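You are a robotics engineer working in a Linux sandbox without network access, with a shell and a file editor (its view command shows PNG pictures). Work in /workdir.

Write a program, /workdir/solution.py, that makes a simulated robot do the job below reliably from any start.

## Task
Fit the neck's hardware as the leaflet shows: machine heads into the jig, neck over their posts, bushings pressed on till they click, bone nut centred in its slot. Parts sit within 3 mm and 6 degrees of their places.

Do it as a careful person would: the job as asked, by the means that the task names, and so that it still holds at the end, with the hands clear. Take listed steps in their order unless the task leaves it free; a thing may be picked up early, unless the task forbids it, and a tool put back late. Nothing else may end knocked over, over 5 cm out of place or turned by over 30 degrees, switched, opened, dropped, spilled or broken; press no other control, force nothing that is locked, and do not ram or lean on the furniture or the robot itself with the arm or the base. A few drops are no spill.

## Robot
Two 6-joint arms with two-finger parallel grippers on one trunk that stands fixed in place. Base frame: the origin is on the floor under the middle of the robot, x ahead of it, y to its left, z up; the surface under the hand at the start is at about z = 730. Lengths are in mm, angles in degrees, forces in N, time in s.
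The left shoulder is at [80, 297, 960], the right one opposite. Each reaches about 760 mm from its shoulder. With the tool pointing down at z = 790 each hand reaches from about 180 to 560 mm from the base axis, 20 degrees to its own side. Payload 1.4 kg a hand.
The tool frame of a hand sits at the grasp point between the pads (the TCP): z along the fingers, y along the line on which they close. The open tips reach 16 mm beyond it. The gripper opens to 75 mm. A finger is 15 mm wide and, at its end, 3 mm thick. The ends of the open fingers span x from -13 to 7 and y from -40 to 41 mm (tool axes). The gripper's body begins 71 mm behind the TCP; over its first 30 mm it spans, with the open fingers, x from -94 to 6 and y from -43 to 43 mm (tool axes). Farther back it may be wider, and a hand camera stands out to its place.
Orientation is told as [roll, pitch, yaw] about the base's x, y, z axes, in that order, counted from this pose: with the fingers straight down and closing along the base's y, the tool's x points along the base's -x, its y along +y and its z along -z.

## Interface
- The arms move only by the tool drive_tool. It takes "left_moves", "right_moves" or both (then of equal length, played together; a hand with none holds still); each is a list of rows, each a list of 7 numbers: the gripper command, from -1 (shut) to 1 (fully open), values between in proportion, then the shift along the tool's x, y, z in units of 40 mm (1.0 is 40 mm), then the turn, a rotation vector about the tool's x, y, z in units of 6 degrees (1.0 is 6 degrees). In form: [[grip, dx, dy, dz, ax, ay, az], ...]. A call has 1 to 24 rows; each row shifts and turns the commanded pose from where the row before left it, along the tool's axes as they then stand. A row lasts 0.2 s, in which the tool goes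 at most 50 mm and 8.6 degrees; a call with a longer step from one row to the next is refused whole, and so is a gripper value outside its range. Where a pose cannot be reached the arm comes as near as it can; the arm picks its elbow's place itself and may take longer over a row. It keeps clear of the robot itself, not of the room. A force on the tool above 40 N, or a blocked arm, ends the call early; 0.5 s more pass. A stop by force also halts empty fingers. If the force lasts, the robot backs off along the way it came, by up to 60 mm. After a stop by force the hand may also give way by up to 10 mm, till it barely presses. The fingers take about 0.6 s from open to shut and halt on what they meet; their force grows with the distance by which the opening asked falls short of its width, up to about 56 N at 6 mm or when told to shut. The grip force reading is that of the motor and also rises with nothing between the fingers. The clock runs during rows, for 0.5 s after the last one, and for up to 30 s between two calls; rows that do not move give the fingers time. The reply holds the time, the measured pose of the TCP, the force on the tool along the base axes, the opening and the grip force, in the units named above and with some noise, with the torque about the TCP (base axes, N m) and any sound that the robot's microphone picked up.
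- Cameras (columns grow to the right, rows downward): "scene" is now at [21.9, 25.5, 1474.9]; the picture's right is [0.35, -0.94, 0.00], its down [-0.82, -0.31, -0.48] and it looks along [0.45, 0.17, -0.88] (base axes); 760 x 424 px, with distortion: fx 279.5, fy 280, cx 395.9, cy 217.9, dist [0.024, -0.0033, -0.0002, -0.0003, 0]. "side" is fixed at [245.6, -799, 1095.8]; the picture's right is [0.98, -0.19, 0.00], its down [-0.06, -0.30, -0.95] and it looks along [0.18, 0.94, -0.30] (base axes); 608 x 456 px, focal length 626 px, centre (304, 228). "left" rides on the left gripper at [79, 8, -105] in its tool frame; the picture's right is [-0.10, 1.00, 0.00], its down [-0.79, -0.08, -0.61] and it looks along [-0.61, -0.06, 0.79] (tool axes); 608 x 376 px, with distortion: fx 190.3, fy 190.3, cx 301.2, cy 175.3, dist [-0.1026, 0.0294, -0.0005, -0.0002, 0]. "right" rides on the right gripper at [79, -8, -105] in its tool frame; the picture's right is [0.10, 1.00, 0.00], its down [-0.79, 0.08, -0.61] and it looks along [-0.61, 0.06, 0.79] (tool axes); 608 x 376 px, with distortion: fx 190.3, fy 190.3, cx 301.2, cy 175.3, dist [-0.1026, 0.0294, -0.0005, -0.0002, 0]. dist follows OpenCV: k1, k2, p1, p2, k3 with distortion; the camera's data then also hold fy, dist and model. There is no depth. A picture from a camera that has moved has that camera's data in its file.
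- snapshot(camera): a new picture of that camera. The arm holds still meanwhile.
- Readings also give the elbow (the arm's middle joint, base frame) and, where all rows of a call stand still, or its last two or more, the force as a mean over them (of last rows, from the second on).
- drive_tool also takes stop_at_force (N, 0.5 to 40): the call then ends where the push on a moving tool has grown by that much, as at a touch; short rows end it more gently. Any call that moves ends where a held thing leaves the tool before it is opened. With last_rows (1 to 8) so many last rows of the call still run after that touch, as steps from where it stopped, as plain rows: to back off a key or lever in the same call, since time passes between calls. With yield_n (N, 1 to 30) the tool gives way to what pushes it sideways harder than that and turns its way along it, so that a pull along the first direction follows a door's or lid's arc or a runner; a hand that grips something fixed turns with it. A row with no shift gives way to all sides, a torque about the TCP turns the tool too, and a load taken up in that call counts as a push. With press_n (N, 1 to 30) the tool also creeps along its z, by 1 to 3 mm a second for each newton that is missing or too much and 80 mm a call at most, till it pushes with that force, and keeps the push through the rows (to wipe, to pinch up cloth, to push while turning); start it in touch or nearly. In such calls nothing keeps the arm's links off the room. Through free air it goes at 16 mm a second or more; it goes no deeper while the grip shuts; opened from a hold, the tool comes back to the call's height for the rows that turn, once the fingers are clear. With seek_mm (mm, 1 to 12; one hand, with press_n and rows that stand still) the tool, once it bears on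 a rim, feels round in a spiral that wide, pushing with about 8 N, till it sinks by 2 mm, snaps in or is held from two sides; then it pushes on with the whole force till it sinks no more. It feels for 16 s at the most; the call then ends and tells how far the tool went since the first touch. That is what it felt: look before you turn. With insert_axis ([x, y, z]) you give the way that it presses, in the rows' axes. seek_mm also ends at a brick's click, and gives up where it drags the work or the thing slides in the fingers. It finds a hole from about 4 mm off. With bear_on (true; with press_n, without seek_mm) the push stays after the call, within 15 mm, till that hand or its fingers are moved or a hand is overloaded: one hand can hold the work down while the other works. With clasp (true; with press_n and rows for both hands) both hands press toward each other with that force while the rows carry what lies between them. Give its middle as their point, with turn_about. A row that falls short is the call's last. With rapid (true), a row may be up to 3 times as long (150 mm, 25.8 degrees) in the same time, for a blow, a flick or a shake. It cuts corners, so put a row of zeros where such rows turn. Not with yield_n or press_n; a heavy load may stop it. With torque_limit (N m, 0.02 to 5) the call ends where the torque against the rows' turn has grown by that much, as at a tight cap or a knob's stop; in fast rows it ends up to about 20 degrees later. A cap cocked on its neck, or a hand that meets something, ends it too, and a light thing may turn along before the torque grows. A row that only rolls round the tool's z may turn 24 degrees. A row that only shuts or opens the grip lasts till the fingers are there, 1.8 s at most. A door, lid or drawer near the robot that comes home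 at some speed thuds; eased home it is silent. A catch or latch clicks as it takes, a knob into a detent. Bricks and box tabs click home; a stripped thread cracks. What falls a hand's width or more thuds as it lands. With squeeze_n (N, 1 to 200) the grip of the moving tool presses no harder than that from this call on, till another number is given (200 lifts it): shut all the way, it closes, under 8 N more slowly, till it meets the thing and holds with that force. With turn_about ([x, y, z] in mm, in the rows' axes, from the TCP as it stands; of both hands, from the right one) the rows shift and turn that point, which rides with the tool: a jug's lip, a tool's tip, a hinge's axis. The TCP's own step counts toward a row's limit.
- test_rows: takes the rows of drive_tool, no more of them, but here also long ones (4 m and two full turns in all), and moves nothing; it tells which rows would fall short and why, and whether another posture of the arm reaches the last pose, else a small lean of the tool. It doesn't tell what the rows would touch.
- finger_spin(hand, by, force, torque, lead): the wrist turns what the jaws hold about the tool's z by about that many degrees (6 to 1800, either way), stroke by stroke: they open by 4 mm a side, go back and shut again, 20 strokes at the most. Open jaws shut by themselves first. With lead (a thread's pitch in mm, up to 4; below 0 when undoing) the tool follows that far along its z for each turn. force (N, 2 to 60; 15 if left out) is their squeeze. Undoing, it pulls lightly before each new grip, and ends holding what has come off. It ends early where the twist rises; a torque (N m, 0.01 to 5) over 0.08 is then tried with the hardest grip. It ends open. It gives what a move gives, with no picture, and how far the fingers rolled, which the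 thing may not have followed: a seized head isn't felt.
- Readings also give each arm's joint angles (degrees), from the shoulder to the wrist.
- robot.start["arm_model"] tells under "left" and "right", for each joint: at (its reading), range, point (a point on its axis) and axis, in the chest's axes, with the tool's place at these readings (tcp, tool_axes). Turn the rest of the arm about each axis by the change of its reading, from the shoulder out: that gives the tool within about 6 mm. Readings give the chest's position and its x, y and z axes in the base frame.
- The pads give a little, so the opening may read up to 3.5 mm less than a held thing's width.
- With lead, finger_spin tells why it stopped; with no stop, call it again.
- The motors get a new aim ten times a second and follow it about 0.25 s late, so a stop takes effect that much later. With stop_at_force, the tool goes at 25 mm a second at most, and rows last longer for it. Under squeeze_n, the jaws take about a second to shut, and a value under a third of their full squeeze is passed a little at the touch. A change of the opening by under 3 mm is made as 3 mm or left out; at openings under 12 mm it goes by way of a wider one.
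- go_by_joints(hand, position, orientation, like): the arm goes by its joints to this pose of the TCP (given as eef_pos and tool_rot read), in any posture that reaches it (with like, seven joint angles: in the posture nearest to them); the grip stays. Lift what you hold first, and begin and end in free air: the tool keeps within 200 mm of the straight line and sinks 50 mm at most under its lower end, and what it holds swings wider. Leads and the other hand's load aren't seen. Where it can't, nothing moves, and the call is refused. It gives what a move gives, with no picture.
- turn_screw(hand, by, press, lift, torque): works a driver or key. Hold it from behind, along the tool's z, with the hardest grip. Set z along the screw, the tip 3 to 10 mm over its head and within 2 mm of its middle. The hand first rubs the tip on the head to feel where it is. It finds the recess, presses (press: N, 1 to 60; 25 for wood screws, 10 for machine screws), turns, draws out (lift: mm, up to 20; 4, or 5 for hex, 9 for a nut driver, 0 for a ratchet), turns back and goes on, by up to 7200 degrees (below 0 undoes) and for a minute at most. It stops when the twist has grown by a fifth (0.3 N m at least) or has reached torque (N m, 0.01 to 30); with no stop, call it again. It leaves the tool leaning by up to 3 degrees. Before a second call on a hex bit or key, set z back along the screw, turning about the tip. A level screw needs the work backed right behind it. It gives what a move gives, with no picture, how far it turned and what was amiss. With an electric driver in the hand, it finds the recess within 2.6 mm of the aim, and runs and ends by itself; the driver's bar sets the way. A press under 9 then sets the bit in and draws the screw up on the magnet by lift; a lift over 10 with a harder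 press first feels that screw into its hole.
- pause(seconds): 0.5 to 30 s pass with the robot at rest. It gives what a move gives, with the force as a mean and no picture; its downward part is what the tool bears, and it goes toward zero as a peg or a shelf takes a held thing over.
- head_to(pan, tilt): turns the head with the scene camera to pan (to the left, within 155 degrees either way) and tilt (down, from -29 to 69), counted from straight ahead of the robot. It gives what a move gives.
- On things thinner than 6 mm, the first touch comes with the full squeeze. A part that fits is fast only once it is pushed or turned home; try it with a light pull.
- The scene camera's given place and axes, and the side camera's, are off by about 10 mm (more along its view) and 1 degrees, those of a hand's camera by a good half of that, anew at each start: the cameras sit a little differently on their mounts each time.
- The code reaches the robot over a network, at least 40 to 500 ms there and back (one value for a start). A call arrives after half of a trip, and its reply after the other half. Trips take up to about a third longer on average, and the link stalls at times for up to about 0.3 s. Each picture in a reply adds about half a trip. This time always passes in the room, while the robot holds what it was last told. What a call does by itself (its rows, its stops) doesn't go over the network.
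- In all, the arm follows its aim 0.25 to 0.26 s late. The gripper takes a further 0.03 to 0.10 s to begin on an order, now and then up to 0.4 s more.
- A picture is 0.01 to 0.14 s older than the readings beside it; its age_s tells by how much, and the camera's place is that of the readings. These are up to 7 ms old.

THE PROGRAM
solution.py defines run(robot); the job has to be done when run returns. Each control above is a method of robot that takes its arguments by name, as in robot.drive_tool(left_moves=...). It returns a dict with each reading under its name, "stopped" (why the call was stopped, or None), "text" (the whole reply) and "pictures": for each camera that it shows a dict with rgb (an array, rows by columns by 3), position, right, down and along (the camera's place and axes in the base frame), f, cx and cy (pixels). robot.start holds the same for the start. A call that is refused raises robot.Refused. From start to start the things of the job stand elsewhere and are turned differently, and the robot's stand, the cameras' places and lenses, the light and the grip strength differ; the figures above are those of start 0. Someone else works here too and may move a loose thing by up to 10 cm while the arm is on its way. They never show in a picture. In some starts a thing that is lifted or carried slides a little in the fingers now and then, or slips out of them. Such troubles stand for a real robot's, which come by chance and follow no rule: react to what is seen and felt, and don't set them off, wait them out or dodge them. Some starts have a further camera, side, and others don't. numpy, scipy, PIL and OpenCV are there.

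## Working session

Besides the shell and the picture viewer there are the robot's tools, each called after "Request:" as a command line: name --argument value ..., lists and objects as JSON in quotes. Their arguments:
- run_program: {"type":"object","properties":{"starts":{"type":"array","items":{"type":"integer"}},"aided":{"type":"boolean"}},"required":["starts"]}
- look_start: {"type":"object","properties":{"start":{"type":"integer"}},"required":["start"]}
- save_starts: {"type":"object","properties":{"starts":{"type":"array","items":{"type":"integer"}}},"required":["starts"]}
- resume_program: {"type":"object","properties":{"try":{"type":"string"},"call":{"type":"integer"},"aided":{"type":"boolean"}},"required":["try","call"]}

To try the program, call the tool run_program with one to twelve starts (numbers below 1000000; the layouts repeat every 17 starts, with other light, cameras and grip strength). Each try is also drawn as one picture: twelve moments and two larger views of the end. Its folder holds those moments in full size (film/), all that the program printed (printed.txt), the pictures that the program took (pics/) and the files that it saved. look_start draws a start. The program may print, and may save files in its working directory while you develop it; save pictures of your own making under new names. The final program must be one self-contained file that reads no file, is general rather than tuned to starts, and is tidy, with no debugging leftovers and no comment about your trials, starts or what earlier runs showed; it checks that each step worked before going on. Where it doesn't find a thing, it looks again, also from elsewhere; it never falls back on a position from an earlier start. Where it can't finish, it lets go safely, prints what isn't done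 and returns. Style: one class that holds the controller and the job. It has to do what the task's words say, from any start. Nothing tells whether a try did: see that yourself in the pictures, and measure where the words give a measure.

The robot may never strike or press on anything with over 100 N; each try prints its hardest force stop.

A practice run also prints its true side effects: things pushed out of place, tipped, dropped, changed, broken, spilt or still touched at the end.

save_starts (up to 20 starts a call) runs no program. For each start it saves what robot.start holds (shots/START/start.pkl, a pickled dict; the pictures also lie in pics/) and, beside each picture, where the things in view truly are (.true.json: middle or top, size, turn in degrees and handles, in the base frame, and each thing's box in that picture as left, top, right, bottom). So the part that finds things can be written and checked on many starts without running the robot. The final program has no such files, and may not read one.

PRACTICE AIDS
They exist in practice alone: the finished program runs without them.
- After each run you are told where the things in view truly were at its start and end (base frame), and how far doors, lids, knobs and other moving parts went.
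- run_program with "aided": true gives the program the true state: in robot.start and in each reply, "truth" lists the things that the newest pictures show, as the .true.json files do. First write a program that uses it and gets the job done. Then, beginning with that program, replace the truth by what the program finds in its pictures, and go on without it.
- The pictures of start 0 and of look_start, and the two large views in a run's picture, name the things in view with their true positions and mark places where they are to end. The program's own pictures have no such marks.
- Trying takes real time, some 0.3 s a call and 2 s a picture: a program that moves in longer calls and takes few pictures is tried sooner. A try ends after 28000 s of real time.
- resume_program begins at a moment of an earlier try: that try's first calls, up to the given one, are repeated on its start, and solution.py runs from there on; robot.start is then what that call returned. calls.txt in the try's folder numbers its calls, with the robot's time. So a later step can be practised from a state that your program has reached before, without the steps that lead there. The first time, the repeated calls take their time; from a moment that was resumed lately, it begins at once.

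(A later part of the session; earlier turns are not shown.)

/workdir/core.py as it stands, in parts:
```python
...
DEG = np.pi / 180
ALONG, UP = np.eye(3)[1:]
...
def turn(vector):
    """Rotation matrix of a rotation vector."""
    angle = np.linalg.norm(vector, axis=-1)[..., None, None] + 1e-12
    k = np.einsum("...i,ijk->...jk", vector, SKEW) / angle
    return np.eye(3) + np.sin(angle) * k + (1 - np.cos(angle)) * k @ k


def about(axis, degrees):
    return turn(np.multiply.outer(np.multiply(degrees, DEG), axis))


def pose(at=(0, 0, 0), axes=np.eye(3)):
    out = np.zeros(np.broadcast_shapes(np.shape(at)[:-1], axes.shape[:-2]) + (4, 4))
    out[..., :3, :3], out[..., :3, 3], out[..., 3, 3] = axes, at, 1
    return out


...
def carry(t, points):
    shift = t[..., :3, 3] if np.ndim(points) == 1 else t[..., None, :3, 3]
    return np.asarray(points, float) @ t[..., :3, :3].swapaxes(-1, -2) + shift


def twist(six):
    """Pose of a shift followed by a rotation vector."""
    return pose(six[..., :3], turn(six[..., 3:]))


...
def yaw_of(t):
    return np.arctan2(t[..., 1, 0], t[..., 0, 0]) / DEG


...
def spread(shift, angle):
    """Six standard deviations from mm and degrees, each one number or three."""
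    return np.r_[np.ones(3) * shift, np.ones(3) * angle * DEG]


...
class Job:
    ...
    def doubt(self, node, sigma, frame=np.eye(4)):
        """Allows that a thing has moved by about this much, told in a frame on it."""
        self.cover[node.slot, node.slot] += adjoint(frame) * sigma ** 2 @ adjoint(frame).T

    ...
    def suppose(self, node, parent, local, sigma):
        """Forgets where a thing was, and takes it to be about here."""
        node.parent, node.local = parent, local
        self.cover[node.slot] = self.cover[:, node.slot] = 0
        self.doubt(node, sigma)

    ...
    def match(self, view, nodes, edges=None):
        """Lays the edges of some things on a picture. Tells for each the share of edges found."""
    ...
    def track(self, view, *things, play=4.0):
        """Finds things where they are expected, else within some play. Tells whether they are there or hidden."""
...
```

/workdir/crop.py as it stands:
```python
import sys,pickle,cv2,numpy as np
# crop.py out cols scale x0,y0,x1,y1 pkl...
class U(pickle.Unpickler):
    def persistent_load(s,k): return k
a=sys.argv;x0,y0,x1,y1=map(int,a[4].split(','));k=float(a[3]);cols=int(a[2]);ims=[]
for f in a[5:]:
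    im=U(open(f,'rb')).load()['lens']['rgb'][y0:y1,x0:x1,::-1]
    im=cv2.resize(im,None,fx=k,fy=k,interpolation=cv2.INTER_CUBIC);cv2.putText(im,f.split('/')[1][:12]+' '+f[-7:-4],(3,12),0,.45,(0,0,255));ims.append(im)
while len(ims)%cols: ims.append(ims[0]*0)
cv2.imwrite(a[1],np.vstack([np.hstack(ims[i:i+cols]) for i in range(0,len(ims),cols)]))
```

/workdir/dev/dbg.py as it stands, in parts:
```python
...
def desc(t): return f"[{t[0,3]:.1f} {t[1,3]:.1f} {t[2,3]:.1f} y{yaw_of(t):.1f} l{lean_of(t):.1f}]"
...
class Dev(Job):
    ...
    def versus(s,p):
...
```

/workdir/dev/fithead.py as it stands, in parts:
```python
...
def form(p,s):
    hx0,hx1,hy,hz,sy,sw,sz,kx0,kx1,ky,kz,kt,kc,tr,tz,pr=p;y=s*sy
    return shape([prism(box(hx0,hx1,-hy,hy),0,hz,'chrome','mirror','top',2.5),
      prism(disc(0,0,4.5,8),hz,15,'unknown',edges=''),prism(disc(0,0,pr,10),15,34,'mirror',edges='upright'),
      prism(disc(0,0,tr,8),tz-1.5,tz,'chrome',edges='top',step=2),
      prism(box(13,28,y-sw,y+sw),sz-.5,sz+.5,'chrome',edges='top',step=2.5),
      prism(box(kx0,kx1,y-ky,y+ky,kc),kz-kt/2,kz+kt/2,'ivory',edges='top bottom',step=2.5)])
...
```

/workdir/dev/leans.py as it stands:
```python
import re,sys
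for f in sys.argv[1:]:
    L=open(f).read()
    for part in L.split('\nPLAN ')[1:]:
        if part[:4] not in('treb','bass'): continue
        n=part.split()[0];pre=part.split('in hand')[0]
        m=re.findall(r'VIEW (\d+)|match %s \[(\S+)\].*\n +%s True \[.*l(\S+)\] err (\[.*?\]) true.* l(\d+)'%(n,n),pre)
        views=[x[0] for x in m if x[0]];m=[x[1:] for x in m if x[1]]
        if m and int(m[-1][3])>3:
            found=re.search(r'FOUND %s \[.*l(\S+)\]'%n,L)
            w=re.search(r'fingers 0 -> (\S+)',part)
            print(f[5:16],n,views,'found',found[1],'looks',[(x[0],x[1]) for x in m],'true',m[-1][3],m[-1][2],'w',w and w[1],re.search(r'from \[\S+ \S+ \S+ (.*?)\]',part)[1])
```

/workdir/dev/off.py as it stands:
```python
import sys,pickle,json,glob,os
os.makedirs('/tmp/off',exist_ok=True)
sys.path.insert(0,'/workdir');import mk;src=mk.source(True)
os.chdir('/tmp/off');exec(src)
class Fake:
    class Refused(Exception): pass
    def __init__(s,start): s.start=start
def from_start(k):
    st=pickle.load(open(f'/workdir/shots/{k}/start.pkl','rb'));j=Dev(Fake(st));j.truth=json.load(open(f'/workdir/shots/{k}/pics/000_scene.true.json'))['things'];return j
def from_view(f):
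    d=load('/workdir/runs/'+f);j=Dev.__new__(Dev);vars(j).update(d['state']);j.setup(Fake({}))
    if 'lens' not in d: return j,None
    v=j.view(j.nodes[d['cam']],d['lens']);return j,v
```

```bash
cd /workdir && cat dev/dbg.py; cat src/e_motion.py
```

```text
import pickle,time,os,traceback
np.set_printoptions(suppress=True,linewidth=220,precision=2)
LOG=open('log.txt','w')
def P(*a): print(*a,file=LOG,flush=True)
def six(v): return np.r_[v[:3],v[3:]/DEG].round(2)
def desc(t): return f"[{t[0,3]:.1f} {t[1,3]:.1f} {t[2,3]:.1f} y{yaw_of(t):.1f} l{lean_of(t):.1f}]"
def tdesc(t): return f"[{t[0,3]:.1f} {t[1,3]:.1f} {t[2,3]:.1f} y{wrap(yaw_of(t)+180):.0f} t{np.arcsin(t[2,0]*-1)/DEG:.0f}]"
CONST={k:globals()[k] for k in('HEAD','BUSHING','NUT','NECK','TREBLE','BASS')}
CONST.update({'S%d'%i:s for i,(f,s) in enumerate(HEAD_SEATS)})
CONST.update(NS=NUT_IN_SLOT,BF=BUSHING.forms[0],NF=NUT.forms[0],KF=NECK.forms[0],JF=jig_shape(),OF=board_shape())
class Pk(pickle.Pickler):
    def persistent_id(s,o):
        if isinstance(o,(SimpleNamespace,np.ndarray)):
            for k,v in CONST.items():
                if v is o: return k
class Up(pickle.Unpickler):
    def persistent_load(s,k): return CONST[k]
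def save(o,f): Pk(open(f,'wb')).dump(o)
def load(f): return Up(open(f,'rb')).load()
def nm(n): return n.name[:4].replace('mach','treb' if n.form is TREBLE else 'bass')+str(n.number)
class Counted:
    def __init__(s,robot,job): s._r,s._j=robot,job;s.start=robot.start;s.Refused=robot.Refused
    def __getattr__(s,k):
        def f(**a):
            s._j.calls+=1;t=time.time();r=getattr(s._r,k)(**a);s._j.spent[k]=s._j.spent.get(k,0)+np.array([1,time.time()-t])
            if r.get('truth') and k=='snapshot': s._j.truth=r['truth']
            return r
        return f
class Dev(Job):
    def __init__(s,robot):
        s.n=0;s.truth=robot.start.get('truth');s.calls=0;s.spent={};s.setup(robot);super().__init__(s.robot);s.jig.form=CONST['JF'];s.board.form=CONST['OF']
    def setup(s,robot): s.t0=time.process_time();os.makedirs('im',exist_ok=True);s.cur=None;s.robot=Counted(robot,s)
    def snap(s): return dict({k:v for k,v in vars(s).items() if k not in('robot','cur','t0','trouble')},reply=dict(s.reply,pictures=None,truth=None))
    def flush(s):
        if s.cur is not None: cv2.imwrite(f'im/{s.cur.n:03d}.jpg',s.cur.draw[...,::-1],[1,88])
    def view(s,camera,lens=None):
        s.flush();v=super().view(camera,lens);v.n=s.n;s.n+=1;v.draw=cv2.resize(v.lens['rgb'],None,fx=2,fy=2,interpolation=cv2.INTER_CUBIC);s.cur=v
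        P(f'VIEW {v.n} {camera.name} t={s.reply["time_s"]} call={s.calls} cpu={time.process_time()-s.t0:.0f}',tdesc(s.place(camera.parent)))
        save(dict(lens=v.lens,cam=camera.number,state=s.snap()),f'im/{v.n:03d}.pkl')
        return v
    def match(s,view,nodes,*a,**k):
        r=super().match(view,nodes,*a,**k)
        if r.lesson is not None:
            s.last=r.pixels,r.hits
            P('    match',*[nm(n) for n in nodes],r.share.round(2),r.length.round(0),'surp %.1f'%r.surprise,six(r.lesson[2][:6]))
        else: P('    match',*[nm(n) for n in nodes],'unseen')
        s.lessons=getattr(view,'lessons',[])+[r];view.lessons=s.lessons
        return r
    def learn(s,*a):
        for r in getattr(s.cur,'lessons',[]):
            if r.lesson is not None and r.lesson[0] is a[0]:
                for u,h in zip(r.pixels,r.hits): cv2.circle(s.cur.draw,(int((u[0]*2+.5)*8),int((u[1]*2+.5)*8)),7,(255,0,0) if h>.5 else (0,0,255),-1,cv2.LINE_AA,3)
        s.lessons=None;super().learn(*a)
    def snap(s): return dict({k:v for k,v in vars(s).items() if k not in('robot','cur','t0','trouble','lessons','last')},reply=dict(s.reply,pictures=None,truth=None))
    def take(s,reply):
        super().take(reply)
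        x=[l for l in reply['text'].split('\n') if l and not l.startswith(('left_','right_','time_s','chest','head pan','left joints','right joints','stops so far'))]
        if x or reply['stopped']: P('   !!',reply['stopped'],x)
    def versus(s,p):
        if not s.truth: return ''
        key={'machine head':'machine','bushing':'bushing','nut':'nut','neck':'neck','jig':'jig'}[p.name]
        mid={'machine':[16,2 if p.form is TREBLE else -2,18.5],'bushing':[0,0,5],'nut':[0,0,5],'neck':[0,240.2,12.5],'jig':[0,249.2,19]}[key]
        c=carry(s.place(p),mid);b=[t for t in s.truth if 'board' in t['name']]
        if b: s.bc=b[0]['centre'][:2]
        if hasattr(s,'bc'): c=carry(flat(*s.bc,739)@invert(s.place(s.board)),c)
        T=sorted([t for t in s.truth if key in t['name']],key=lambda t:np.linalg.norm(t['centre']-c))
        return f"err {(c-T[0]['centre']).round(1)} true {T[0]['name'][:4]} {T[0]['centre']} y{T[0]['yaw']} l{T[0]['tilt']}" if T else 'not shown'
    def track(s,view,*things,**k):
        r=super().track(view,*things,**k)
        if len(things)==1 and things[0] is not s.board: P('     ',nm(things[0]),r,desc(s.between(s.board,things[0])[0]),s.versus(things[0]))
        elif s.neck.parent in s.hands or s.watcher: P('      neck',desc(s.between(s.jig,s.neck)[0]),s.versus(s.neck))
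        return r
    def choose(s,view,part,*a,**k):
        r=super().choose(view,part,*a,**k);P('   choose',nm(part),r,desc(part.local),s.versus(part) if r else '');return r
    def follow(s,hand,path,*a,**k):
        super().follow(hand,path,*a,**k);P('    moved',len(path),'short',((path[-1]-hand.q)/DEG).round(2),gap(s.true_tool(hand,path[-1])[0],s.place(hand))[:3].round(1),'F',s.reply[hand.name+'_contact_force'])
    def command(s,hand,path,rapid=False):
        q=hand.q;r=super().command(hand,path,rapid)
        if len(path)==3: print(*((path[0]-path[1])/DEG).round(2)[3:],*((hand.q-q)/DEG).round(2)[3:],*(q/DEG).round()[3:],hand.name,file=open('kicks.txt','a'))
        return r
    def trim(s,hand,goal,point,tol):
        c=s.calls;r=super().trim(hand,goal,point,tol);ch=s.steer(hand,goal,point)*[0,0,0,1,1,1]
        P(f'    trim {r:.1f} ->',(s.point_jacobian(hand,point)[:2]@ch).round(2),'yaw %.2f'%(ch[5]/DEG),s.calls-c,'kicks',(hand.kick[:,3:]/DEG).ravel().round(1));return r
    def plan(s,part,base,seat,*a,**k):
        t=time.process_time();r=super().plan(part,base,seat,*a,**k)
        P('PLAN',nm(part),desc(s.place(part)),r[0].name,'from',tdesc(s.place(part)@r[1]),'to',nm(r[2]),tdesc(s.place(r[2])@r[3]@r[1]),'cpu %.1f'%(time.process_time()-t));return r
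    def mark(s,tag):
        P(f'MARK {tag} call={s.calls} t={s.reply["time_s"]}');save(dict(state=s.snap()),f'im/c{s.calls}.pkl')
    def carry_on(s,part,base,seat,*a,**k):
        s.mark('carry');r=super().carry_on(part,base,seat,*a,**k);P('CARRIED',nm(part),r);return r
    def logged(s,f):
        try: return f()
        except RuntimeError as e:
            P('TROUBLE',e,'call',s.calls,'view',s.n-1);s.mark('trouble');s.troubles=getattr(s,'troubles',0)+1
            if s.troubles>=globals().get('MAXTROUBLE',99): raise KeyError('too much trouble: %s'%e)
            raise
    def persist(s,step): super().persist(lambda:s.logged(step))
    def find_lost(s): s.logged(super().find_lost)
    def empty_hands(s): s.logged(super().empty_hands)
    def draw_jig_near(s):
        s.mark('draw');r=super().draw_jig_near();P('DRAWN',r,desc(s.jig.local),s.versus(s.jig));return r
    def nut_is_centred(s,hand):
        a=s.nut.local[:3,3].round(1);r=super().nut_is_centred(hand);T=s.truth or [];true=np.nan
        b=[t['centre'][:2] for t in T if 'bushing' in t['name']]
        if len(b)==6:
            n,k=([t['centre'][:2] for t in T if key in t['name']][0] for key in('nut','neck'))
            m=np.mean(b,0);w=np.array(k)-m;w/=np.linalg.norm(w);true=(np.array(n)-m)@[w[1],-w[0]]
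        P('GAUGE',r,a,s.nut.local[:3,3].round(1),'true %.1f'%true);return r
    def set_down(s,hand,part): P('SETDOWN',nm(part));super().set_down(hand,part)
    def survey(s):
        super().survey()
        for p in s.things[1:]: P('FOUND',nm(p),desc(p.local),s.versus(p))
    def search(s,parts,near=None):
        s.searches=getattr(s,'searches',0)+1
        if s.searches>globals().get('MAXSEARCH',3): raise KeyError('too many searches')
        P('SEARCH',near);super().search(parts,near)
    def press(s,b):
        s.mark('press');r=super().press(b);P('PRESSED',nm(b),s.versus(b));return r
    def push(s,hand,point,force):
        a=s.place(hand);super().push(hand,point,force);P('   push',force,(hand.q/DEG).round(),tdesc(a),'moved',six(gap(s.place(hand)@pose(point),a@pose(point))),'click',s.click_heard)
    def release(s,hand,part,base):
        P('   release',nm(part),'on',nm(base),desc(s.between(base,part)[0]),'w',s.opening(hand));super().release(hand,part,base)
    def set_fingers(s,hand,o):
        super().set_fingers(hand,o);P('    fingers',o,'->',s.opening(hand))
    def attach(s,node,parent):
        super().attach(node,parent)
        if parent is not None and parent.errors is not None: P('   in hand',nm(node),carry(node.local,carry(node.kind.grips[0,0],node.kind.pad))-node.kind.pad)
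def run(robot):
    if 'RESUME' in globals():
        j=Dev.__new__(Dev);vars(j).update(load('/workdir/runs/'+RESUME)['state']);j.setup(robot);j.spent={}
    else: j=Dev(robot)
    try: script(j)
    except (KeyError,RuntimeError) as e: P('GAVE UP',traceback.format_exc()[-900:]);print('gave up',e)
    except Exception: P('CRASH',traceback.format_exc());print(traceback.format_exc()[-300:])
    j.flush();j.mark('end');P('cpu',time.process_time()-j.t0,j.spent)
    # ---- the arms: readings and kinematics

    def pose_read(self, hand):
        axes = Rotation.from_euler("xyz", self.reply[hand.name + "_tool_rot"], degrees=True).as_matrix()
        return pose(self.reply[hand.name + "_eef_pos"], axes @ attitude(0, 0))

    def joints_read(self, hand):
        """The joint readings, refined by the finer reading of the tool's place."""
        q = np.array(self.reply[hand.name + "_joint angles"])[JOINTS] * DEG
        place, jacobian = self.nominal_tool(hand, q)
        weigh = 0.035 * DEG / spread(0.1, 0.1)
        rows, error = jacobian * weigh[:, None], gap(self.pose_read(hand), place) * weigh
        return q + np.linalg.solve(rows.T @ rows + np.eye(6), rows.T @ error)

    def opening(self, hand):
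        return self.reply[hand.name + "_gripper_width"]

    @staticmethod
    def nominal_tool(hand, q):
        """The tool's pose as the robot reads it at these joint angles, and its Jacobian."""
        place, ways, pivots = pose(q[..., :3] * 0), [], []
        for axis, pivot, angle in zip(hand.axes, hand.pivots, np.moveaxis(q - hand.zero, -1, 0)):
            ways.append(place[..., :3, :3] @ axis)
            pivots.append(carry(place, pivot))
            axes = turn(angle[..., None] * axis)
            place = place @ pose(pivot - axes @ pivot, axes)
        place = place @ hand.home
        columns = np.concatenate([np.cross(ways, place[..., :3, 3] - pivots), ways], -1)
        return place, np.moveaxis(columns, 0, -1)

    def true_tool(self, hand, q):
        """The tool's pose with the arm's errors, its Jacobian, and the terms of the joints' errors."""
        levers = self.nominal_tool(hand, q)[1][..., 2, :] / 400
        terms = np.stack([np.ones_like(q), q - EASY_POSTURE, levers], -2)
        place, jacobian = self.nominal_tool(hand, q + (terms * hand.errors[12:].reshape(3, 6)).sum(-2))
        place = twist(hand.errors[6:12]) @ place
        place = pose(place[..., :3, 3] + hand.errors[:3], turn(hand.errors[3:6]) @ place[..., :3, :3])
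        return place, jacobian, terms

    def solve(self, hand, goal, q=None):
        """Joint angles for poses, well inside their limits, and by how much they miss them."""
        if q is None:
            way = goal[..., :3, 3] - hand.pivots[0]
            q = np.zeros(goal.shape[:-2] + (6,)) + EASY_POSTURE
            heading = np.arctan2(way[..., 1], way[..., 0])
            q[..., 0] = heading * hand.axes[0, 2]
            q[..., 5] = wrap(heading / DEG - yaw_of(goal) + 180) * DEG * hand.axes[0, 2]
        low, high = (hand.limits + np.array([5, -5]) * DEG).T
        low[2] = STRAIGHTEST_ELBOW
        weigh = spread(1, 200 / DEG)
        q = np.clip(q, low, high)
        for _ in range(8):
            place, jacobian, _ = self.true_tool(hand, q)
            error, rows = (gap(goal, place) * weigh)[..., None], jacobian * weigh[:, None]
            miss = np.linalg.norm(error[..., 0], axis=-1)
            if miss.max() < 0.02:
                break
            step, free = np.zeros(q.shape), np.ones(q.shape)
            for _ in range(2):
                part = rows * free[..., None, :]
                normal = part.swapaxes(-1, -2) @ part + np.eye(6) * (1 + 20 * miss[..., None, None])
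                step += np.linalg.solve(normal, part.swapaxes(-1, -2) @ (error - rows @ step[..., None]))[..., 0]
                free = (q + step > low) & (q + step < high)
                step = np.clip(step, low - q, high - q)
            q = q + step / np.maximum(1, np.abs(step).max(-1, keepdims=True) / 0.7)
        return q, miss

    def point_jacobian(self, hand, point):
        """How a point of the tool moves and turns with the joints."""
        place, jacobian, _ = self.true_tool(hand, hand.q)
        return adjoint(pose(-place[:3, :3] @ point)) @ jacobian

    def lead_terms(self, hand, q, way):
        """A joint's command has to lead it by these terms times the unknowns in hand.lead.

        They stand for each joint's offset, an offset of the aim, the load, and each joint's friction."""
        jacobian = self.nominal_tool(hand, q)[1]
        friction = FRICTION + FRICTION_BY_REACH * np.abs(jacobian[2])
        return np.c_[np.eye(6), np.linalg.inv(jacobian)[:, :3], jacobian[2] / STIFFNESS,
                     np.diag(way * friction)]

    def lead(self, hand, q, way=0.0):
        """The command that leaves the arm at q, after its joints have moved this way."""
        return q + self.lead_terms(hand, q, way) @ hand.lead

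    # ---- the arms: moving

    def take(self, reply):
        """Takes in new readings. What is known of an arm's local errors fades as it moves."""
        self.reply = reply
        self.click_heard |= any(line.startswith("heard") and ("snap" in line or "click" in line)
                                for line in reply["text"].splitlines())
        for hand in self.hands:
            before, hand.q = hand.q, self.joints_read(hand)
            travel = np.linalg.norm((hand.q - before) * [450, 450, 350, 240, 240, 100])
            if travel < 0.5:
                continue
            keep, local = np.exp(-(travel + 3) / 100), slice(hand.slot.start, hand.slot.start + 6)
            hand.errors[:6] *= keep
            self.cover[local] *= keep
            self.cover[:, local] *= keep
            self.cover[local, local] += np.diag(WANDER ** 2 * (1 - keep ** 2))
            hand.lead_cover += np.diag(LEAD_DRIFT ** 2 * travel / 300)

    def rows_to(self, hand, goal, aim, longest=1.0):
        """Rows of drive_tool from one commanded pose to another."""
        whole = untwist(invert(aim) @ goal)
        count = 1 + int(max(np.linalg.norm(whole[:3]) / 48, np.linalg.norm(whole[3:]) / 8.3 / DEG) / longest)
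        rows = []
        for left in range(count, 0, -1):
            step = untwist(invert(aim) @ goal) / left
            aim = aim @ twist(step)
            rows.append([hand.grip] + (step / spread(40, 6)).tolist())
        return rows

    def command(self, hand, path, rapid=False):
        """Plays joint commands, about one a row. Tells whether all of them ran."""
        rows = []
        for goal in self.nominal_tool(hand, np.clip(path, *hand.limits.T))[0]:
            rows += self.rows_to(hand, goal, hand.aim, 3 if rapid else 1)
            hand.aim = goal
        for first in range(0, len(rows), 24):
            self.take(self.robot.drive_tool(rapid=rapid, **{hand.name + "_moves": rows[first:first + 24]}))
            if self.reply["stopped"] or "out of reach" in self.reply["text"]:
                self.take_aim(hand)
                return False
        return True

    def take_aim(self, hand):
        """Sets the commanded pose to the present one, so that it is known again."""
        hand.aim = self.pose_read(hand)
        try:
            self.take(self.robot.go_by_joints(hand=hand.name, position=self.reply[hand.name + "_eef_pos"],
                                              orientation=self.reply[hand.name + "_tool_rot"]))
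        except self.robot.Refused:
            hand.lead_cover[6:9, 6:9] += np.eye(3) * 3.0 ** 2

    def follow(self, hand, path, in_free_air=True):
        """Goes through joint postures and ends at rest. Learns from where the arm ends."""
        commands, way, run, last = [], np.zeros(6), np.zeros(6), hand.q
        for q in path:
            change = np.where(np.abs(q - last) > 0.12 * DEG, q - last, 0)
            run = np.where(change * way < 0, 0, run) + np.abs(change)
            way, last = np.where(change != 0, np.sign(change), way), last + change
            commands.append(self.lead(hand, q, way))
        if not self.command(hand, commands + commands[-1:] * 3 + [self.lead(hand, path[-1])]) and in_free_air:
            raise RuntimeError("the %s arm was stopped: %s" % (hand.name, self.reply["stopped"]))
        short, terms = path[-1] - hand.q, self.lead_terms(hand, path[-1], way)
        moved = (run > 0.8 * DEG) & (np.abs(short) < 2.5 * DEG) & in_free_air
        noise = (np.eye(6) * (0.14 * DEG) ** 2 + terms[:, 6:9] @ terms[:, 6:9].T * 0.7 ** 2)[moved][:, moved]
        link = hand.lead_cover @ terms[moved].T
        gain = link @ np.linalg.inv(terms[moved] @ link + noise)
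        hand.lead += gain @ short[moved]
        hand.lead_cover -= gain @ link.T

    def line(self, hand, q, goal, step):
        """Joint postures along a straight way from a posture to a pose, slower at the ends."""
        start, end = self.true_tool(hand, q)[0], self.solve(hand, goal)[0]
        way = gap(self.true_tool(hand, end)[0], start)
        count = 2 + int(max(np.linalg.norm(way[:3]) / step, np.abs(end - q).max() / (0.25 * step * DEG)))
        share = (1 - np.cos(np.arange(1, count + 1) / count * np.pi))[:, None] / 2
        guess = q + (end - q) * share
        axes = (turn(way[3:] * share) @ start[:3, :3] if np.abs(end - q)[5] < 60 * DEG
                else self.true_tool(hand, guess)[0][:, :3, :3])
        return list(self.solve(hand, pose(start[:3, 3] + way[:3] * share, axes), guess)[0][:-1]) + [end]

    def move(self, hand, *goals, step=25.0):
        path = [hand.q]
        for goal in goals:
            path += self.line(hand, path[-1], goal, step)
        self.follow(hand, path[1:])

    def rise(self, hand, height):
        self.move(hand, flat(z=height) @ self.place(hand), step=6.0)

    def travel(self, hand, goal):
        """Goes to a pose, high enough to pass over everything on the board."""
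        stops = [self.place(hand), goal]
        if np.abs(gap(*stops)[[0, 1, 5]] / [30, 30, 0.3]).max() < 1:
            return self.move(hand, goal, step=15.0)
        lacks = [self.place(self.board)[2, 3] + TRAVEL_HEIGHT - stop[2, 3] for stop in stops]
        return self.move(hand, *[flat(z=lack) @ stop for lack, stop in zip(lacks, stops) if lack > 3], goal)

    def park(self, hand):
        goal = pose(hand.pivots[0] * [0, 1.4, 1] + [330, 0, 10], attitude(hand.pivots[0][1] / 15, 0))
        if np.linalg.norm(gap(goal, self.place(hand))[:3]) > 40:
            self.travel(hand, goal)

    def over(self, hand, goal, height):
        """The pose from which the shoulder alone lowers the hand by this much to a goal."""
        q = self.solve(hand, goal)[0]
        q[1] += height / self.true_tool(hand, q)[1][2, 1]
        return self.true_tool(hand, q)[0]

    def steer(self, hand, goal, point):
        """Turns of the shoulder and the wrist that give a point of the tool its place and yaw in a goal."""
        now, used, change = self.place(hand), [1, 3, 4, 5], np.zeros(6)
        jacobian = self.point_jacobian(hand, point)[[0, 1, 2, 5]]
        error = gap(goal @ pose(point), now @ pose(point))[[0, 1, 2, 5]]
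        for _ in range(3):
            change[used] += np.linalg.solve(jacobian[:, used], error)
            error = gap(goal @ pose(point), self.true_tool(hand, hand.q + change)[0] @ pose(point))[[0, 1, 2, 5]]
        return change

    def trim(self, hand, goal, point, tolerance):
        """Nudges the wrist till the shoulder's arc leads a point of the tool to its goal.

        Tells how far off it was at first, in mm."""
        offs = []
        for _ in range(8):
            change = self.steer(hand, goal, point) * [0, 0, 0, 1, 1, 1]
            effect = np.linalg.norm(self.point_jacobian(hand, point)[:2], axis=0)
            off = np.abs(change) * np.maximum(effect, 30)
            offs.append(np.linalg.norm(off))
            if off.max() < tolerance:
                break
            way, before = np.sign(change) * (off > 0.7 * tolerance), hand.q
            side = (way > 0).astype(int), np.arange(6)
            kick = way * (hand.kick[side] + np.minimum(np.abs(change), 2 * DEG) / KICK_YIELD)
            if not self.command(hand, self.lead(hand, hand.q) + np.outer([1, 0, 0], kick)):
                raise RuntimeError("the %s wrist was stopped" % hand.name)
            short = way * (np.clip(change, -2 * DEG, 2 * DEG) - (hand.q - before))
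            share = 0.6 / (1 + np.abs(change) / (0.5 * DEG))
            hand.kick[side] = np.clip(hand.kick[side] + share * short / KICK_YIELD, 0.5 * DEG, 2.5 * DEG)
        if offs[-1] > 5:
            raise RuntimeError("the %s wrist does not follow" % hand.name)
        return offs[0]

    def lower(self, hand, goal, point, beyond=0.0, in_free_air=True):
        """Lowers a point of the tool to its height in a goal by the shoulder, then straight on down."""
        change = self.steer(hand, goal, point) * [0, 1, 0, 0, 0, 0]
        count = 2 + int(abs(change[1]) / (0.4 * DEG))
        path = [hand.q + change * share for share in np.arange(1, count + 1) / count]
        if beyond:
            path += self.line(hand, path[-1], flat(z=-beyond) @ self.true_tool(hand, path[-1])[0], 4.0)
        self.follow(hand, path, in_free_air)

    def push(self, hand, point, force):
        """Presses straight down with a point of the tool, so briefly that the arm does not count as blocked."""
        strain = -force * self.point_jacobian(hand, point)[2] / STIFFNESS
        rest = self.lead(hand, hand.q)
        strain += self.lead(hand, hand.q, np.sign(strain) * np.minimum(np.abs(strain) / DEG, 1)) - rest
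        self.command(hand, rest + np.outer([0.2, 0.4, 0.6, 1, 1, 0.6, 0.3, 0, 0], strain), rapid=True)

    def set_fingers(self, hand, opening):
        hand.grip = float(np.clip(opening / 37.5 - 1, -1, 1))
        self.take(self.robot.drive_tool(**{hand.name + "_moves": [[hand.grip] + [0.0] * 6] * 3}))
```

```bash
cd /workdir && python crop.py v/a.png 3 1 0,0,608,376 runs/033_start72/im/007.pkl runs/033_start72/im/047.pkl runs/033_start72/im/048.pkl runs/028_start55/im/003.pkl runs/028_start55/im/046.pkl runs/028_start55/im/047.pkl; python dev/leans.py runs/03*/log.txt runs/028*/log.txt
```

```text
033_start72 bass10 ['36', '37'] found 8.7 looks [('0.99', '8.5'), ('0.87', '8.5')] true 9 [-0.5  0.5  0.4] w 4.6 y53 t12
033_start72 bass14 ['47', '48'] found 4.4 looks [('0.8', '7.8'), ('0.77', '10.4')] true 28 [1.9 2.7 0.8] w 0.0 y60 t14
033_start74 bass12 ['38', '39'] found 19.9 looks [('0.75', '19.4'), ('0.8', '19.4')] true 20 [ 0.8 -0.3 -1.9] w 4.5 y-40 t-2
033_start76 bass11 ['42', '43'] found 17.1 looks [('0.91', '17.1'), ('0.69', '17.4')] true 16 [ 1.4  1.1 -0.3] w 4.7 y31 t32
033_start77 bass14 ['32', '33'] found 18.7 looks [('0.78', '19.1'), ('0.73', '19.6')] true 21 [ 0.5  0.6 -0.1] w 4.5 y-43 t-1
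033_start80 bass11 ['37', '38'] found 17.4 looks [('0.85', '17.1'), ('0.69', '17.0')] true 17 [ 0.8  0.5 -0.5] w 4.8 y-11 t7
033_start82 bass14 ['39', '40'] found 17.7 looks [('0.74', '17.7'), ('0.75', '17.7')] true 21 [-0.5  0.9 -0.3] w 4.8 y-49 t-0
028_start46 bass11 ['38', '39'] found 17.6 looks [('0.93', '17.1'), ('0.79', '17.1')] true 17 [ 0.9  0.5 -0.7] w 4.8 y-13 t6
028_start48 bass14 ['43', '44'] found 16.0 looks [('0.69', '17.3'), ('0.66', '17.1')] true 21 [-0.5  0.9  0.2] w 4.8 y-50 t1
028_start50 bass11 ['33', '34'] found 9.7 looks [('0.94', '9.4'), ('0.74', '9.3')] true 10 [0.2 1.1 0.1] w 4.4 y30 t14
028_start51 bass12 ['37', '38'] found 14.1 looks [('0.84', '14.1'), ('0.89', '14.2')] true 18 [ 0.1  0.5 -3. ] w 4.6 y-27 t-4
028_start52 bass14 ['45', '46'] found 17.7 looks [('0.82', '19.0'), ('0.73', '19.4')] true 22 [ 0.6  0.4 -0.3] w 4.5 y-51 t-1
028_start55 bass10 ['36', '37'] found 8.5 looks [('0.97', '8.5'), ('0.92', '8.6')] true 9 [-0.7  0.6  0.3] w 4.6 y53 t12
028_start55 bass12 ['46', '47'] found 1.2 looks [('0.87', '9.2'), ('0.81', '15.3')] true 28 [0.7 1.4 2. ] w 4.6 y60 t10
028_start59 bass14 ['47', '48'] found 14.2 looks [('0.94', '15.0'), ('0.68', '15.2')] true 16 [ 1.4  1.5 -0.4] w 4.4 y31 t25
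```

View /workdir/v/a.png

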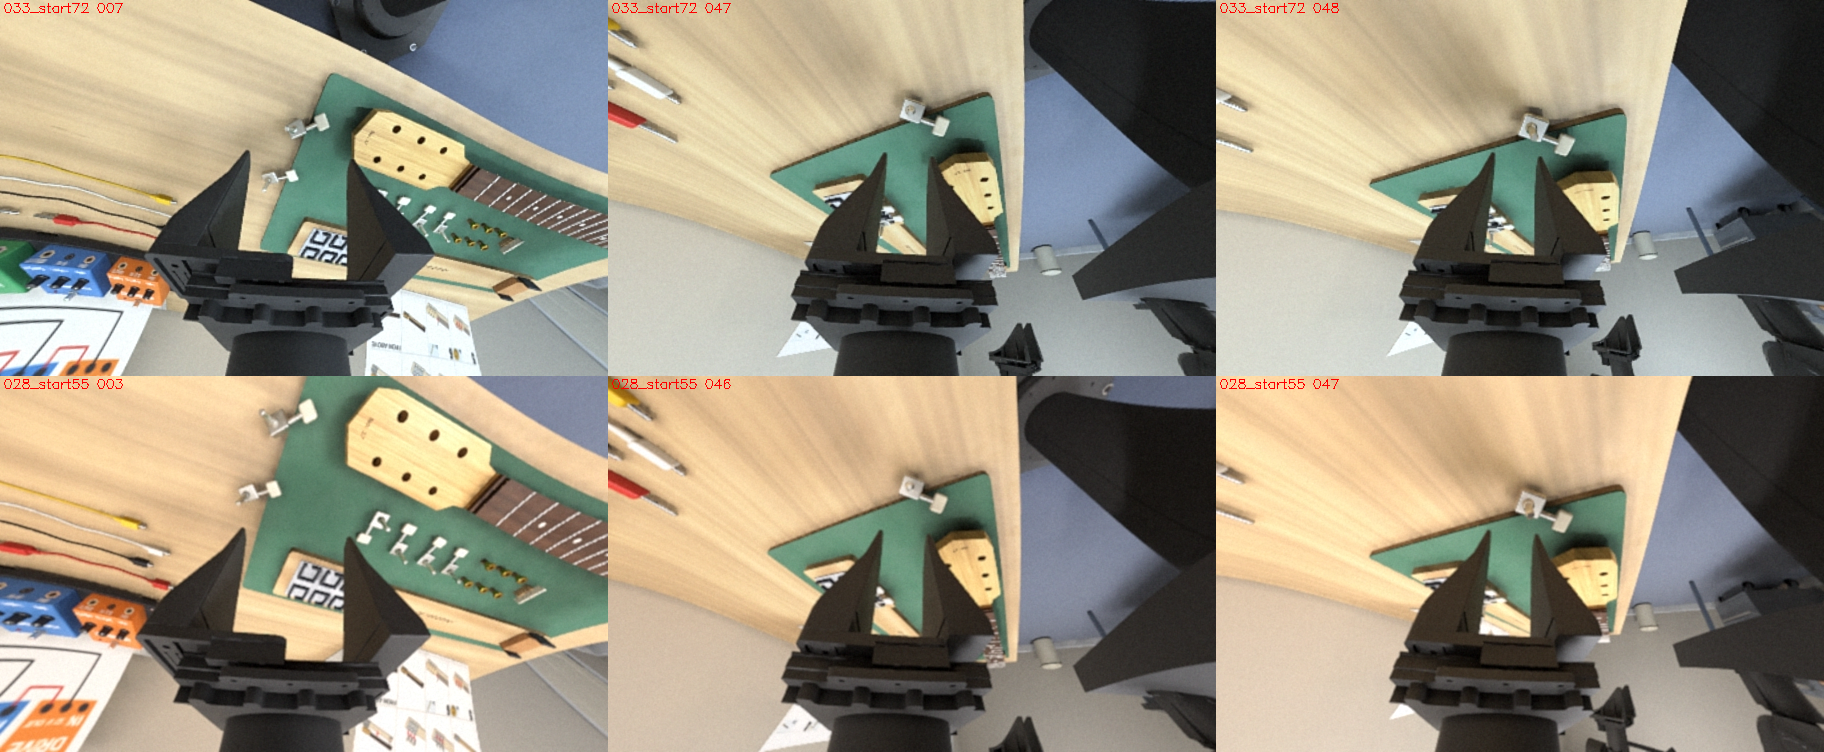

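```bash
cd /workdir && cat > /tmp/l1.py <<'E'
exec(open('/workdir/dev/off.py').read())
for f in ['033_start72/im/047.pkl','033_start72/im/048.pkl','028_start55/im/046.pkl','028_start55/im/047.pkl','027_start38/im/045.pkl','027_start38/im/046.pkl','026_start21/im/045.pkl','026_start21/im/046.pkl']:
    j,v=from_view(f)
    j.track(v,j.board,j.jig,j.neck)
    p=min([h for h in j.heads if h.seat is None],key=lambda h:h.local[1,3])
    print(f,desc(p.local),j.versus(p))
    base=p.local.copy();res=[]
    mid=np.array([8,0,9.])
    for lx in range(-30,31,10):
      for ly in range(-30,31,10):
        if np.hypot(lx,ly)>33: continue
        R=turn(np.array([lx,ly,0])*DEG)@about(UP,yaw_of(base))
        place=pose(carry(base,mid)-R@mid,R)
        j.suppose(p,j.board,place,np.zeros(6));j.doubt(p,spread((3,3,3),5),pose(p.form.points.mean(0)))
        r=j.match(v,[p])
        if r.lesson is None: continue
        new=place@twist(r.lesson[2])
        p.local=new
        res.append((r.share[0],r.length[0],lx,ly,desc(new),new[:3,2].round(2),j.versus(p)))
    for x in sorted(res,key=lambda x:-x[0]*x[1]**.5)[:5]: print('   %.2f %.0f'%x[:2],*x[2:])
E
python /tmp/l1.py
```

```text
033_start72/im/047.pkl [-87.6 -383.9 -7.0 y135.3 l4.4] err [ 2.6  4.7 -3.3] true bass [393.0, -227.0, 754.0] y45.0 l28
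   0.99 183 30 -10 [-85.9 -379.3 -5.7 y139.8 l29.7] [-0.22 -0.44  0.87] err [ 0.1  1.  -1.6] true bass [393.0, -227.0, 754.0] y45.0 l28
   0.97 162 20 0 [-86.9 -379.8 -6.9 y140.3 l21.1] [-0.09 -0.35  0.93] err [ 1.6  2.2 -1.4] true bass [393.0, -227.0, 754.0] y45.0 l28
   0.98 158 20 -10 [-86.7 -380.4 -5.7 y139.2 l22.2] [-0.15 -0.35  0.93] err [ 0.8  2.  -1. ] true bass [393.0, -227.0, 754.0] y45.0 l28
   1.00 149 20 -20 [-85.8 -379.4 -5.4 y137.6 l29.4] [-0.29 -0.4   0.87] err [-0.7  2.3 -2.3] true bass [393.0, -227.0, 754.0] y45.0 l28
   0.98 154 10 -10 [-86.9 -380.9 -5.3 y138.4 l20.0] [-0.15 -0.31  0.94] err [ 0.8  2.3 -0.7] true bass [393.0, -227.0, 754.0] y45.0 l28
033_start72/im/048.pkl [-88.5 -383.6 -4.6 y136.8 l7.8] err [2.1 3.3 0.3] true bass [393.0, -227.0, 754.0] y45.0 l28
   0.99 158 30 -10 [-86.1 -378.8 -5.7 y140.6 l27.8] [-0.19 -0.42  0.88] err [ 0.3  1.7 -1.3] true bass [393.0, -227.0, 754.0] y45.0 l28
   0.97 162 20 -20 [-86.2 -380.1 -4.3 y139.2 l27.6] [-0.23 -0.4   0.89] err [-0.3  1.2 -0.5] true bass [393.0, -227.0, 754.0] y45.0 l28
   0.92 162 20 -10 [-87.0 -380.7 -4.9 y139.4 l21.3] [-0.14 -0.34  0.93] err [0.7 1.8 0. ] true bass [393.0, -227.0, 754.0] y45.0 l28
   0.91 162 10 -30 [-86.2 -380.7 -3.4 y138.5 l28.0] [-0.27 -0.39  0.88] err [-0.8  1.1 -0.1] true bass [393.0, -227.0, 754.0] y45.0 l28
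   0.89 162 10 -20 [-87.0 -381.4 -3.7 y138.1 l21.9] [-0.18 -0.33  0.93] err [0.1 1.5 0.6] true bass [393.0, -227.0, 754.0] y45.0 l28
028_start55/im/046.pkl [-89.4 -385.5 -1.0 y136.0 l1.3] err [1.1 4.3 2.1] true bass [393.0, -227.0, 754.0] y45.0 l28
   1.00 189 30 -10 [-86.1 -380.5 -4.6 y139.2 l28.0] [-0.22 -0.42  0.88] err [ 0.1  0.4 -0.4] true bass [393.0, -227.0, 754.0] y45.0 l28
   0.98 171 30 0 [-86.9 -379.4 -6.9 y143.2 l26.1] [-0.04 -0.44  0.9 ] err [ 2.2  0.1 -0.5] true bass [393.0, -227.0, 754.0] y45.0 l28
   0.99 165 10 -30 [-86.2 -383.3 0.5 y134.9 l29.6] [-0.37 -0.32  0.87] err [-2.1  0.3  1.9] true bass [393.0, -227.0, 754.0] y45.0 l28
   0.98 168 20 0 [-87.6 -382.1 -4.5 y138.8 l17.1] [-0.08 -0.28  0.96] err [1.4 1.5 0.9] true bass [393.0, -227.0, 754.0] y45.0 l28
   0.97 161 0 -30 [-86.8 -384.2 0.7 y134.4 l24.0] [-0.32 -0.25  0.91] err [-1.7  0.9  2.6] true bass [393.0, -227.0, 754.0] y45.0 l28
028_start55/im/047.pkl [-88.9 -384.2 -2.4 y136.7 l9.2] err [1.2 2.3 2.4] true bass [393.0, -227.0, 754.0] y45.0 l28
   0.94 172 30 -10 [-86.7 -381.2 -3.2 y138.7 l26.2] [-0.22 -0.39  0.9 ] err [-0.4  0.4  0.9] true bass [393.0, -227.0, 754.0] y45.0 l28
   0.94 167 20 -20 [-87.0 -382.1 -2.6 y138.0 l24.5] [-0.21 -0.36  0.91] err [-0.5  0.3  1.4] true bass [393.0, -227.0, 754.0] y45.0 l28
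   0.90 176 10 -20 [-87.4 -383.0 -2.0 y137.2 l22.2] [-0.2  -0.32  0.93] err [-0.5  0.3  2.1] true bass [393.0, -227.0, 754.0] y45.0 l28
   0.90 172 20 -10 [-87.3 -382.5 -2.4 y137.6 l22.9] [-0.2  -0.34  0.92] err [-0.4  0.3  1.8] true bass [393.0, -227.0, 754.0] y45.0 l28
   0.88 178 0 -20 [-87.7 -383.7 -1.6 y136.3 l20.0] [-0.19 -0.29  0.94] err [-0.5  0.3  2.4] true bass [393.0, -227.0, 754.0] y45.0 l28
027_start38/im/045.pkl [-89.4 -385.5 -1.2 y136.0 l1.1] err [1.3 4.4 2. ] true bass [393.0, -227.0, 754.0] y45.0 l28
   1.00 180 30 -10 [-86.4 -380.4 -5.0 y139.8 l27.7] [-0.19 -0.42  0.89] err [ 0.2  0.4 -0.5] true bass [393.0, -227.0, 754.0] y45.0 l28
   1.00 166 30 0 [-87.2 -379.2 -7.2 y143.4 l26.5] [-0.03 -0.45  0.89] err [ 2.1  0.1 -0.8] true bass [393.0, -227.0, 754.0] y45.0 l28
   0.97 159 20 0 [-87.8 -382.0 -4.8 y139.2 l17.4] [-0.06 -0.29  0.95] err [1.3 1.3 0.8] true bass [393.0, -227.0, 754.0] y45.0 l28
   0.96 158 10 0 [-87.9 -382.6 -4.0 y138.4 l16.2] [-0.08 -0.27  0.96] err [1.  1.5 1.2] true bass [393.0, -227.0, 754.0] y45.0 l28
   0.96 158 10 -30 [-86.3 -383.2 0.1 y135.3 l29.4] [-0.36 -0.33  0.87] err [-2.1  0.1  1.8] true bass [393.0, -227.0, 754.0] y45.0 l28
027_start38/im/046.pkl [-88.9 -384.1 -2.7 y136.8 l9.2] err [1.2 2.4 2.1] true bass [393.0, -227.0, 754.0] y45.0 l28
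   0.96 158 20 -20 [-86.1 -381.2 -3.1 y138.4 l28.2] [-0.25 -0.4   0.88] err [-0.5  0.3  0.6] true bass [393.0, -227.0, 754.0] y45.0 l28
   0.95 159 10 -30 [-86.2 -382.0 -1.9 y137.4 l28.8] [-0.29 -0.38  0.88] err [-1.2  0.   1.1] true bass [393.0, -227.0, 754.0] y45.0 l28
   0.95 156 30 -10 [-86.0 -380.0 -4.3 y139.6 l28.6] [-0.22 -0.42  0.88] err [ 0.1  0.7 -0.2] true bass [393.0, -227.0, 754.0] y45.0 l28
   0.93 163 20 -10 [-87.1 -382.1 -3.3 y138.4 l21.2] [-0.15 -0.33  0.93] err [0.4 0.8 1.4] true bass [393.0, -227.0, 754.0] y45.0 l28
   0.91 160 10 -20 [-87.2 -383.0 -2.3 y137.3 l21.0] [-0.18 -0.31  0.93] err [0.  0.5 2. ] true bass [393.0, -227.0, 754.0] y45.0 l28
026_start21/im/045.pkl [-87.7 -383.7 -6.9 y135.4 l5.3] err [ 2.4  4.5 -3.1] true bass [393.0, -227.0, 754.0] y45.0 l28
   1.00 153 10 -30 [-85.7 -380.7 -4.1 y136.4 l28.8] [-0.31 -0.36  0.88] err [-0.9  1.9 -1.5] true bass [393.0, -227.0, 754.0] y45.0 l28
   1.00 149 30 0 [-86.5 -378.6 -8.1 y141.8 l23.8] [-0.08 -0.4   0.92] err [ 2.   2.1 -2.3] true bass [393.0, -227.0, 754.0] y45.0 l28
   1.00 147 20 0 [-86.8 -379.5 -7.3 y140.2 l21.9] [-0.1  -0.36  0.93] err [ 1.6  2.3 -1.8] true bass [393.0, -227.0, 754.0] y45.0 l28
   1.00 141 30 -10 [-85.8 -378.7 -6.8 y139.4 l29.0] [-0.22 -0.43  0.87] err [ 0.3  1.9 -2.7] true bass [393.0, -227.0, 754.0] y45.0 l28
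   0.97 142 0 -20 [-86.8 -381.5 -4.8 y136.4 l20.2] [-0.21 -0.28  0.94] err [ 0.2  2.7 -1. ] true bass [393.0, -227.0, 754.0] y45.0 l28
026_start21/im/046.pkl [-88.3 -383.3 -4.9 y137.2 l9.2] err [2.  3.  0.2] true bass [393.0, -227.0, 754.0] y45.0 l28
   0.96 152 30 -10 [-86.1 -379.2 -5.3 y140.0 l27.3] [-0.19 -0.42  0.89] err [ 0.4  1.6 -0.9] true bass [393.0, -227.0, 754.0] y45.0 l28
   0.95 154 20 -20 [-86.3 -380.2 -4.4 y138.8 l26.7] [-0.22 -0.39  0.89] err [-0.1  1.4 -0.3] true bass [393.0, -227.0, 754.0] y45.0 l28
   0.93 151 10 -30 [-86.3 -380.4 -4.0 y138.1 l26.4] [-0.24 -0.37  0.9 ] err [-0.4  1.6 -0.3] true bass [393.0, -227.0, 754.0] y45.0 l28
   0.93 150 30 0 [-86.4 -378.9 -5.9 y140.6 l25.5] [-0.15 -0.4   0.9 ] err [ 0.8  2.  -1. ] true bass [393.0, -227.0, 754.0] y45.0 l28
   0.90 153 10 -20 [-87.0 -381.5 -3.9 y137.8 l21.4] [-0.17 -0.32  0.93] err [0.3 1.6 0.6] true bass [393.0, -227.0, 754.0] y45.0 l28
```

```bash
cd /workdir && python crop.py v/a.png 3 6 260,80,370,170 runs/033_start72/im/007.pkl runs/033_start72/im/047.pkl runs/033_start72/im/048.pkl  runs/027_start38/im/045.pkl runs/027_start38/im/046.pkl runs/026_start21/im/046.pkl
```

```text
(no output)
```

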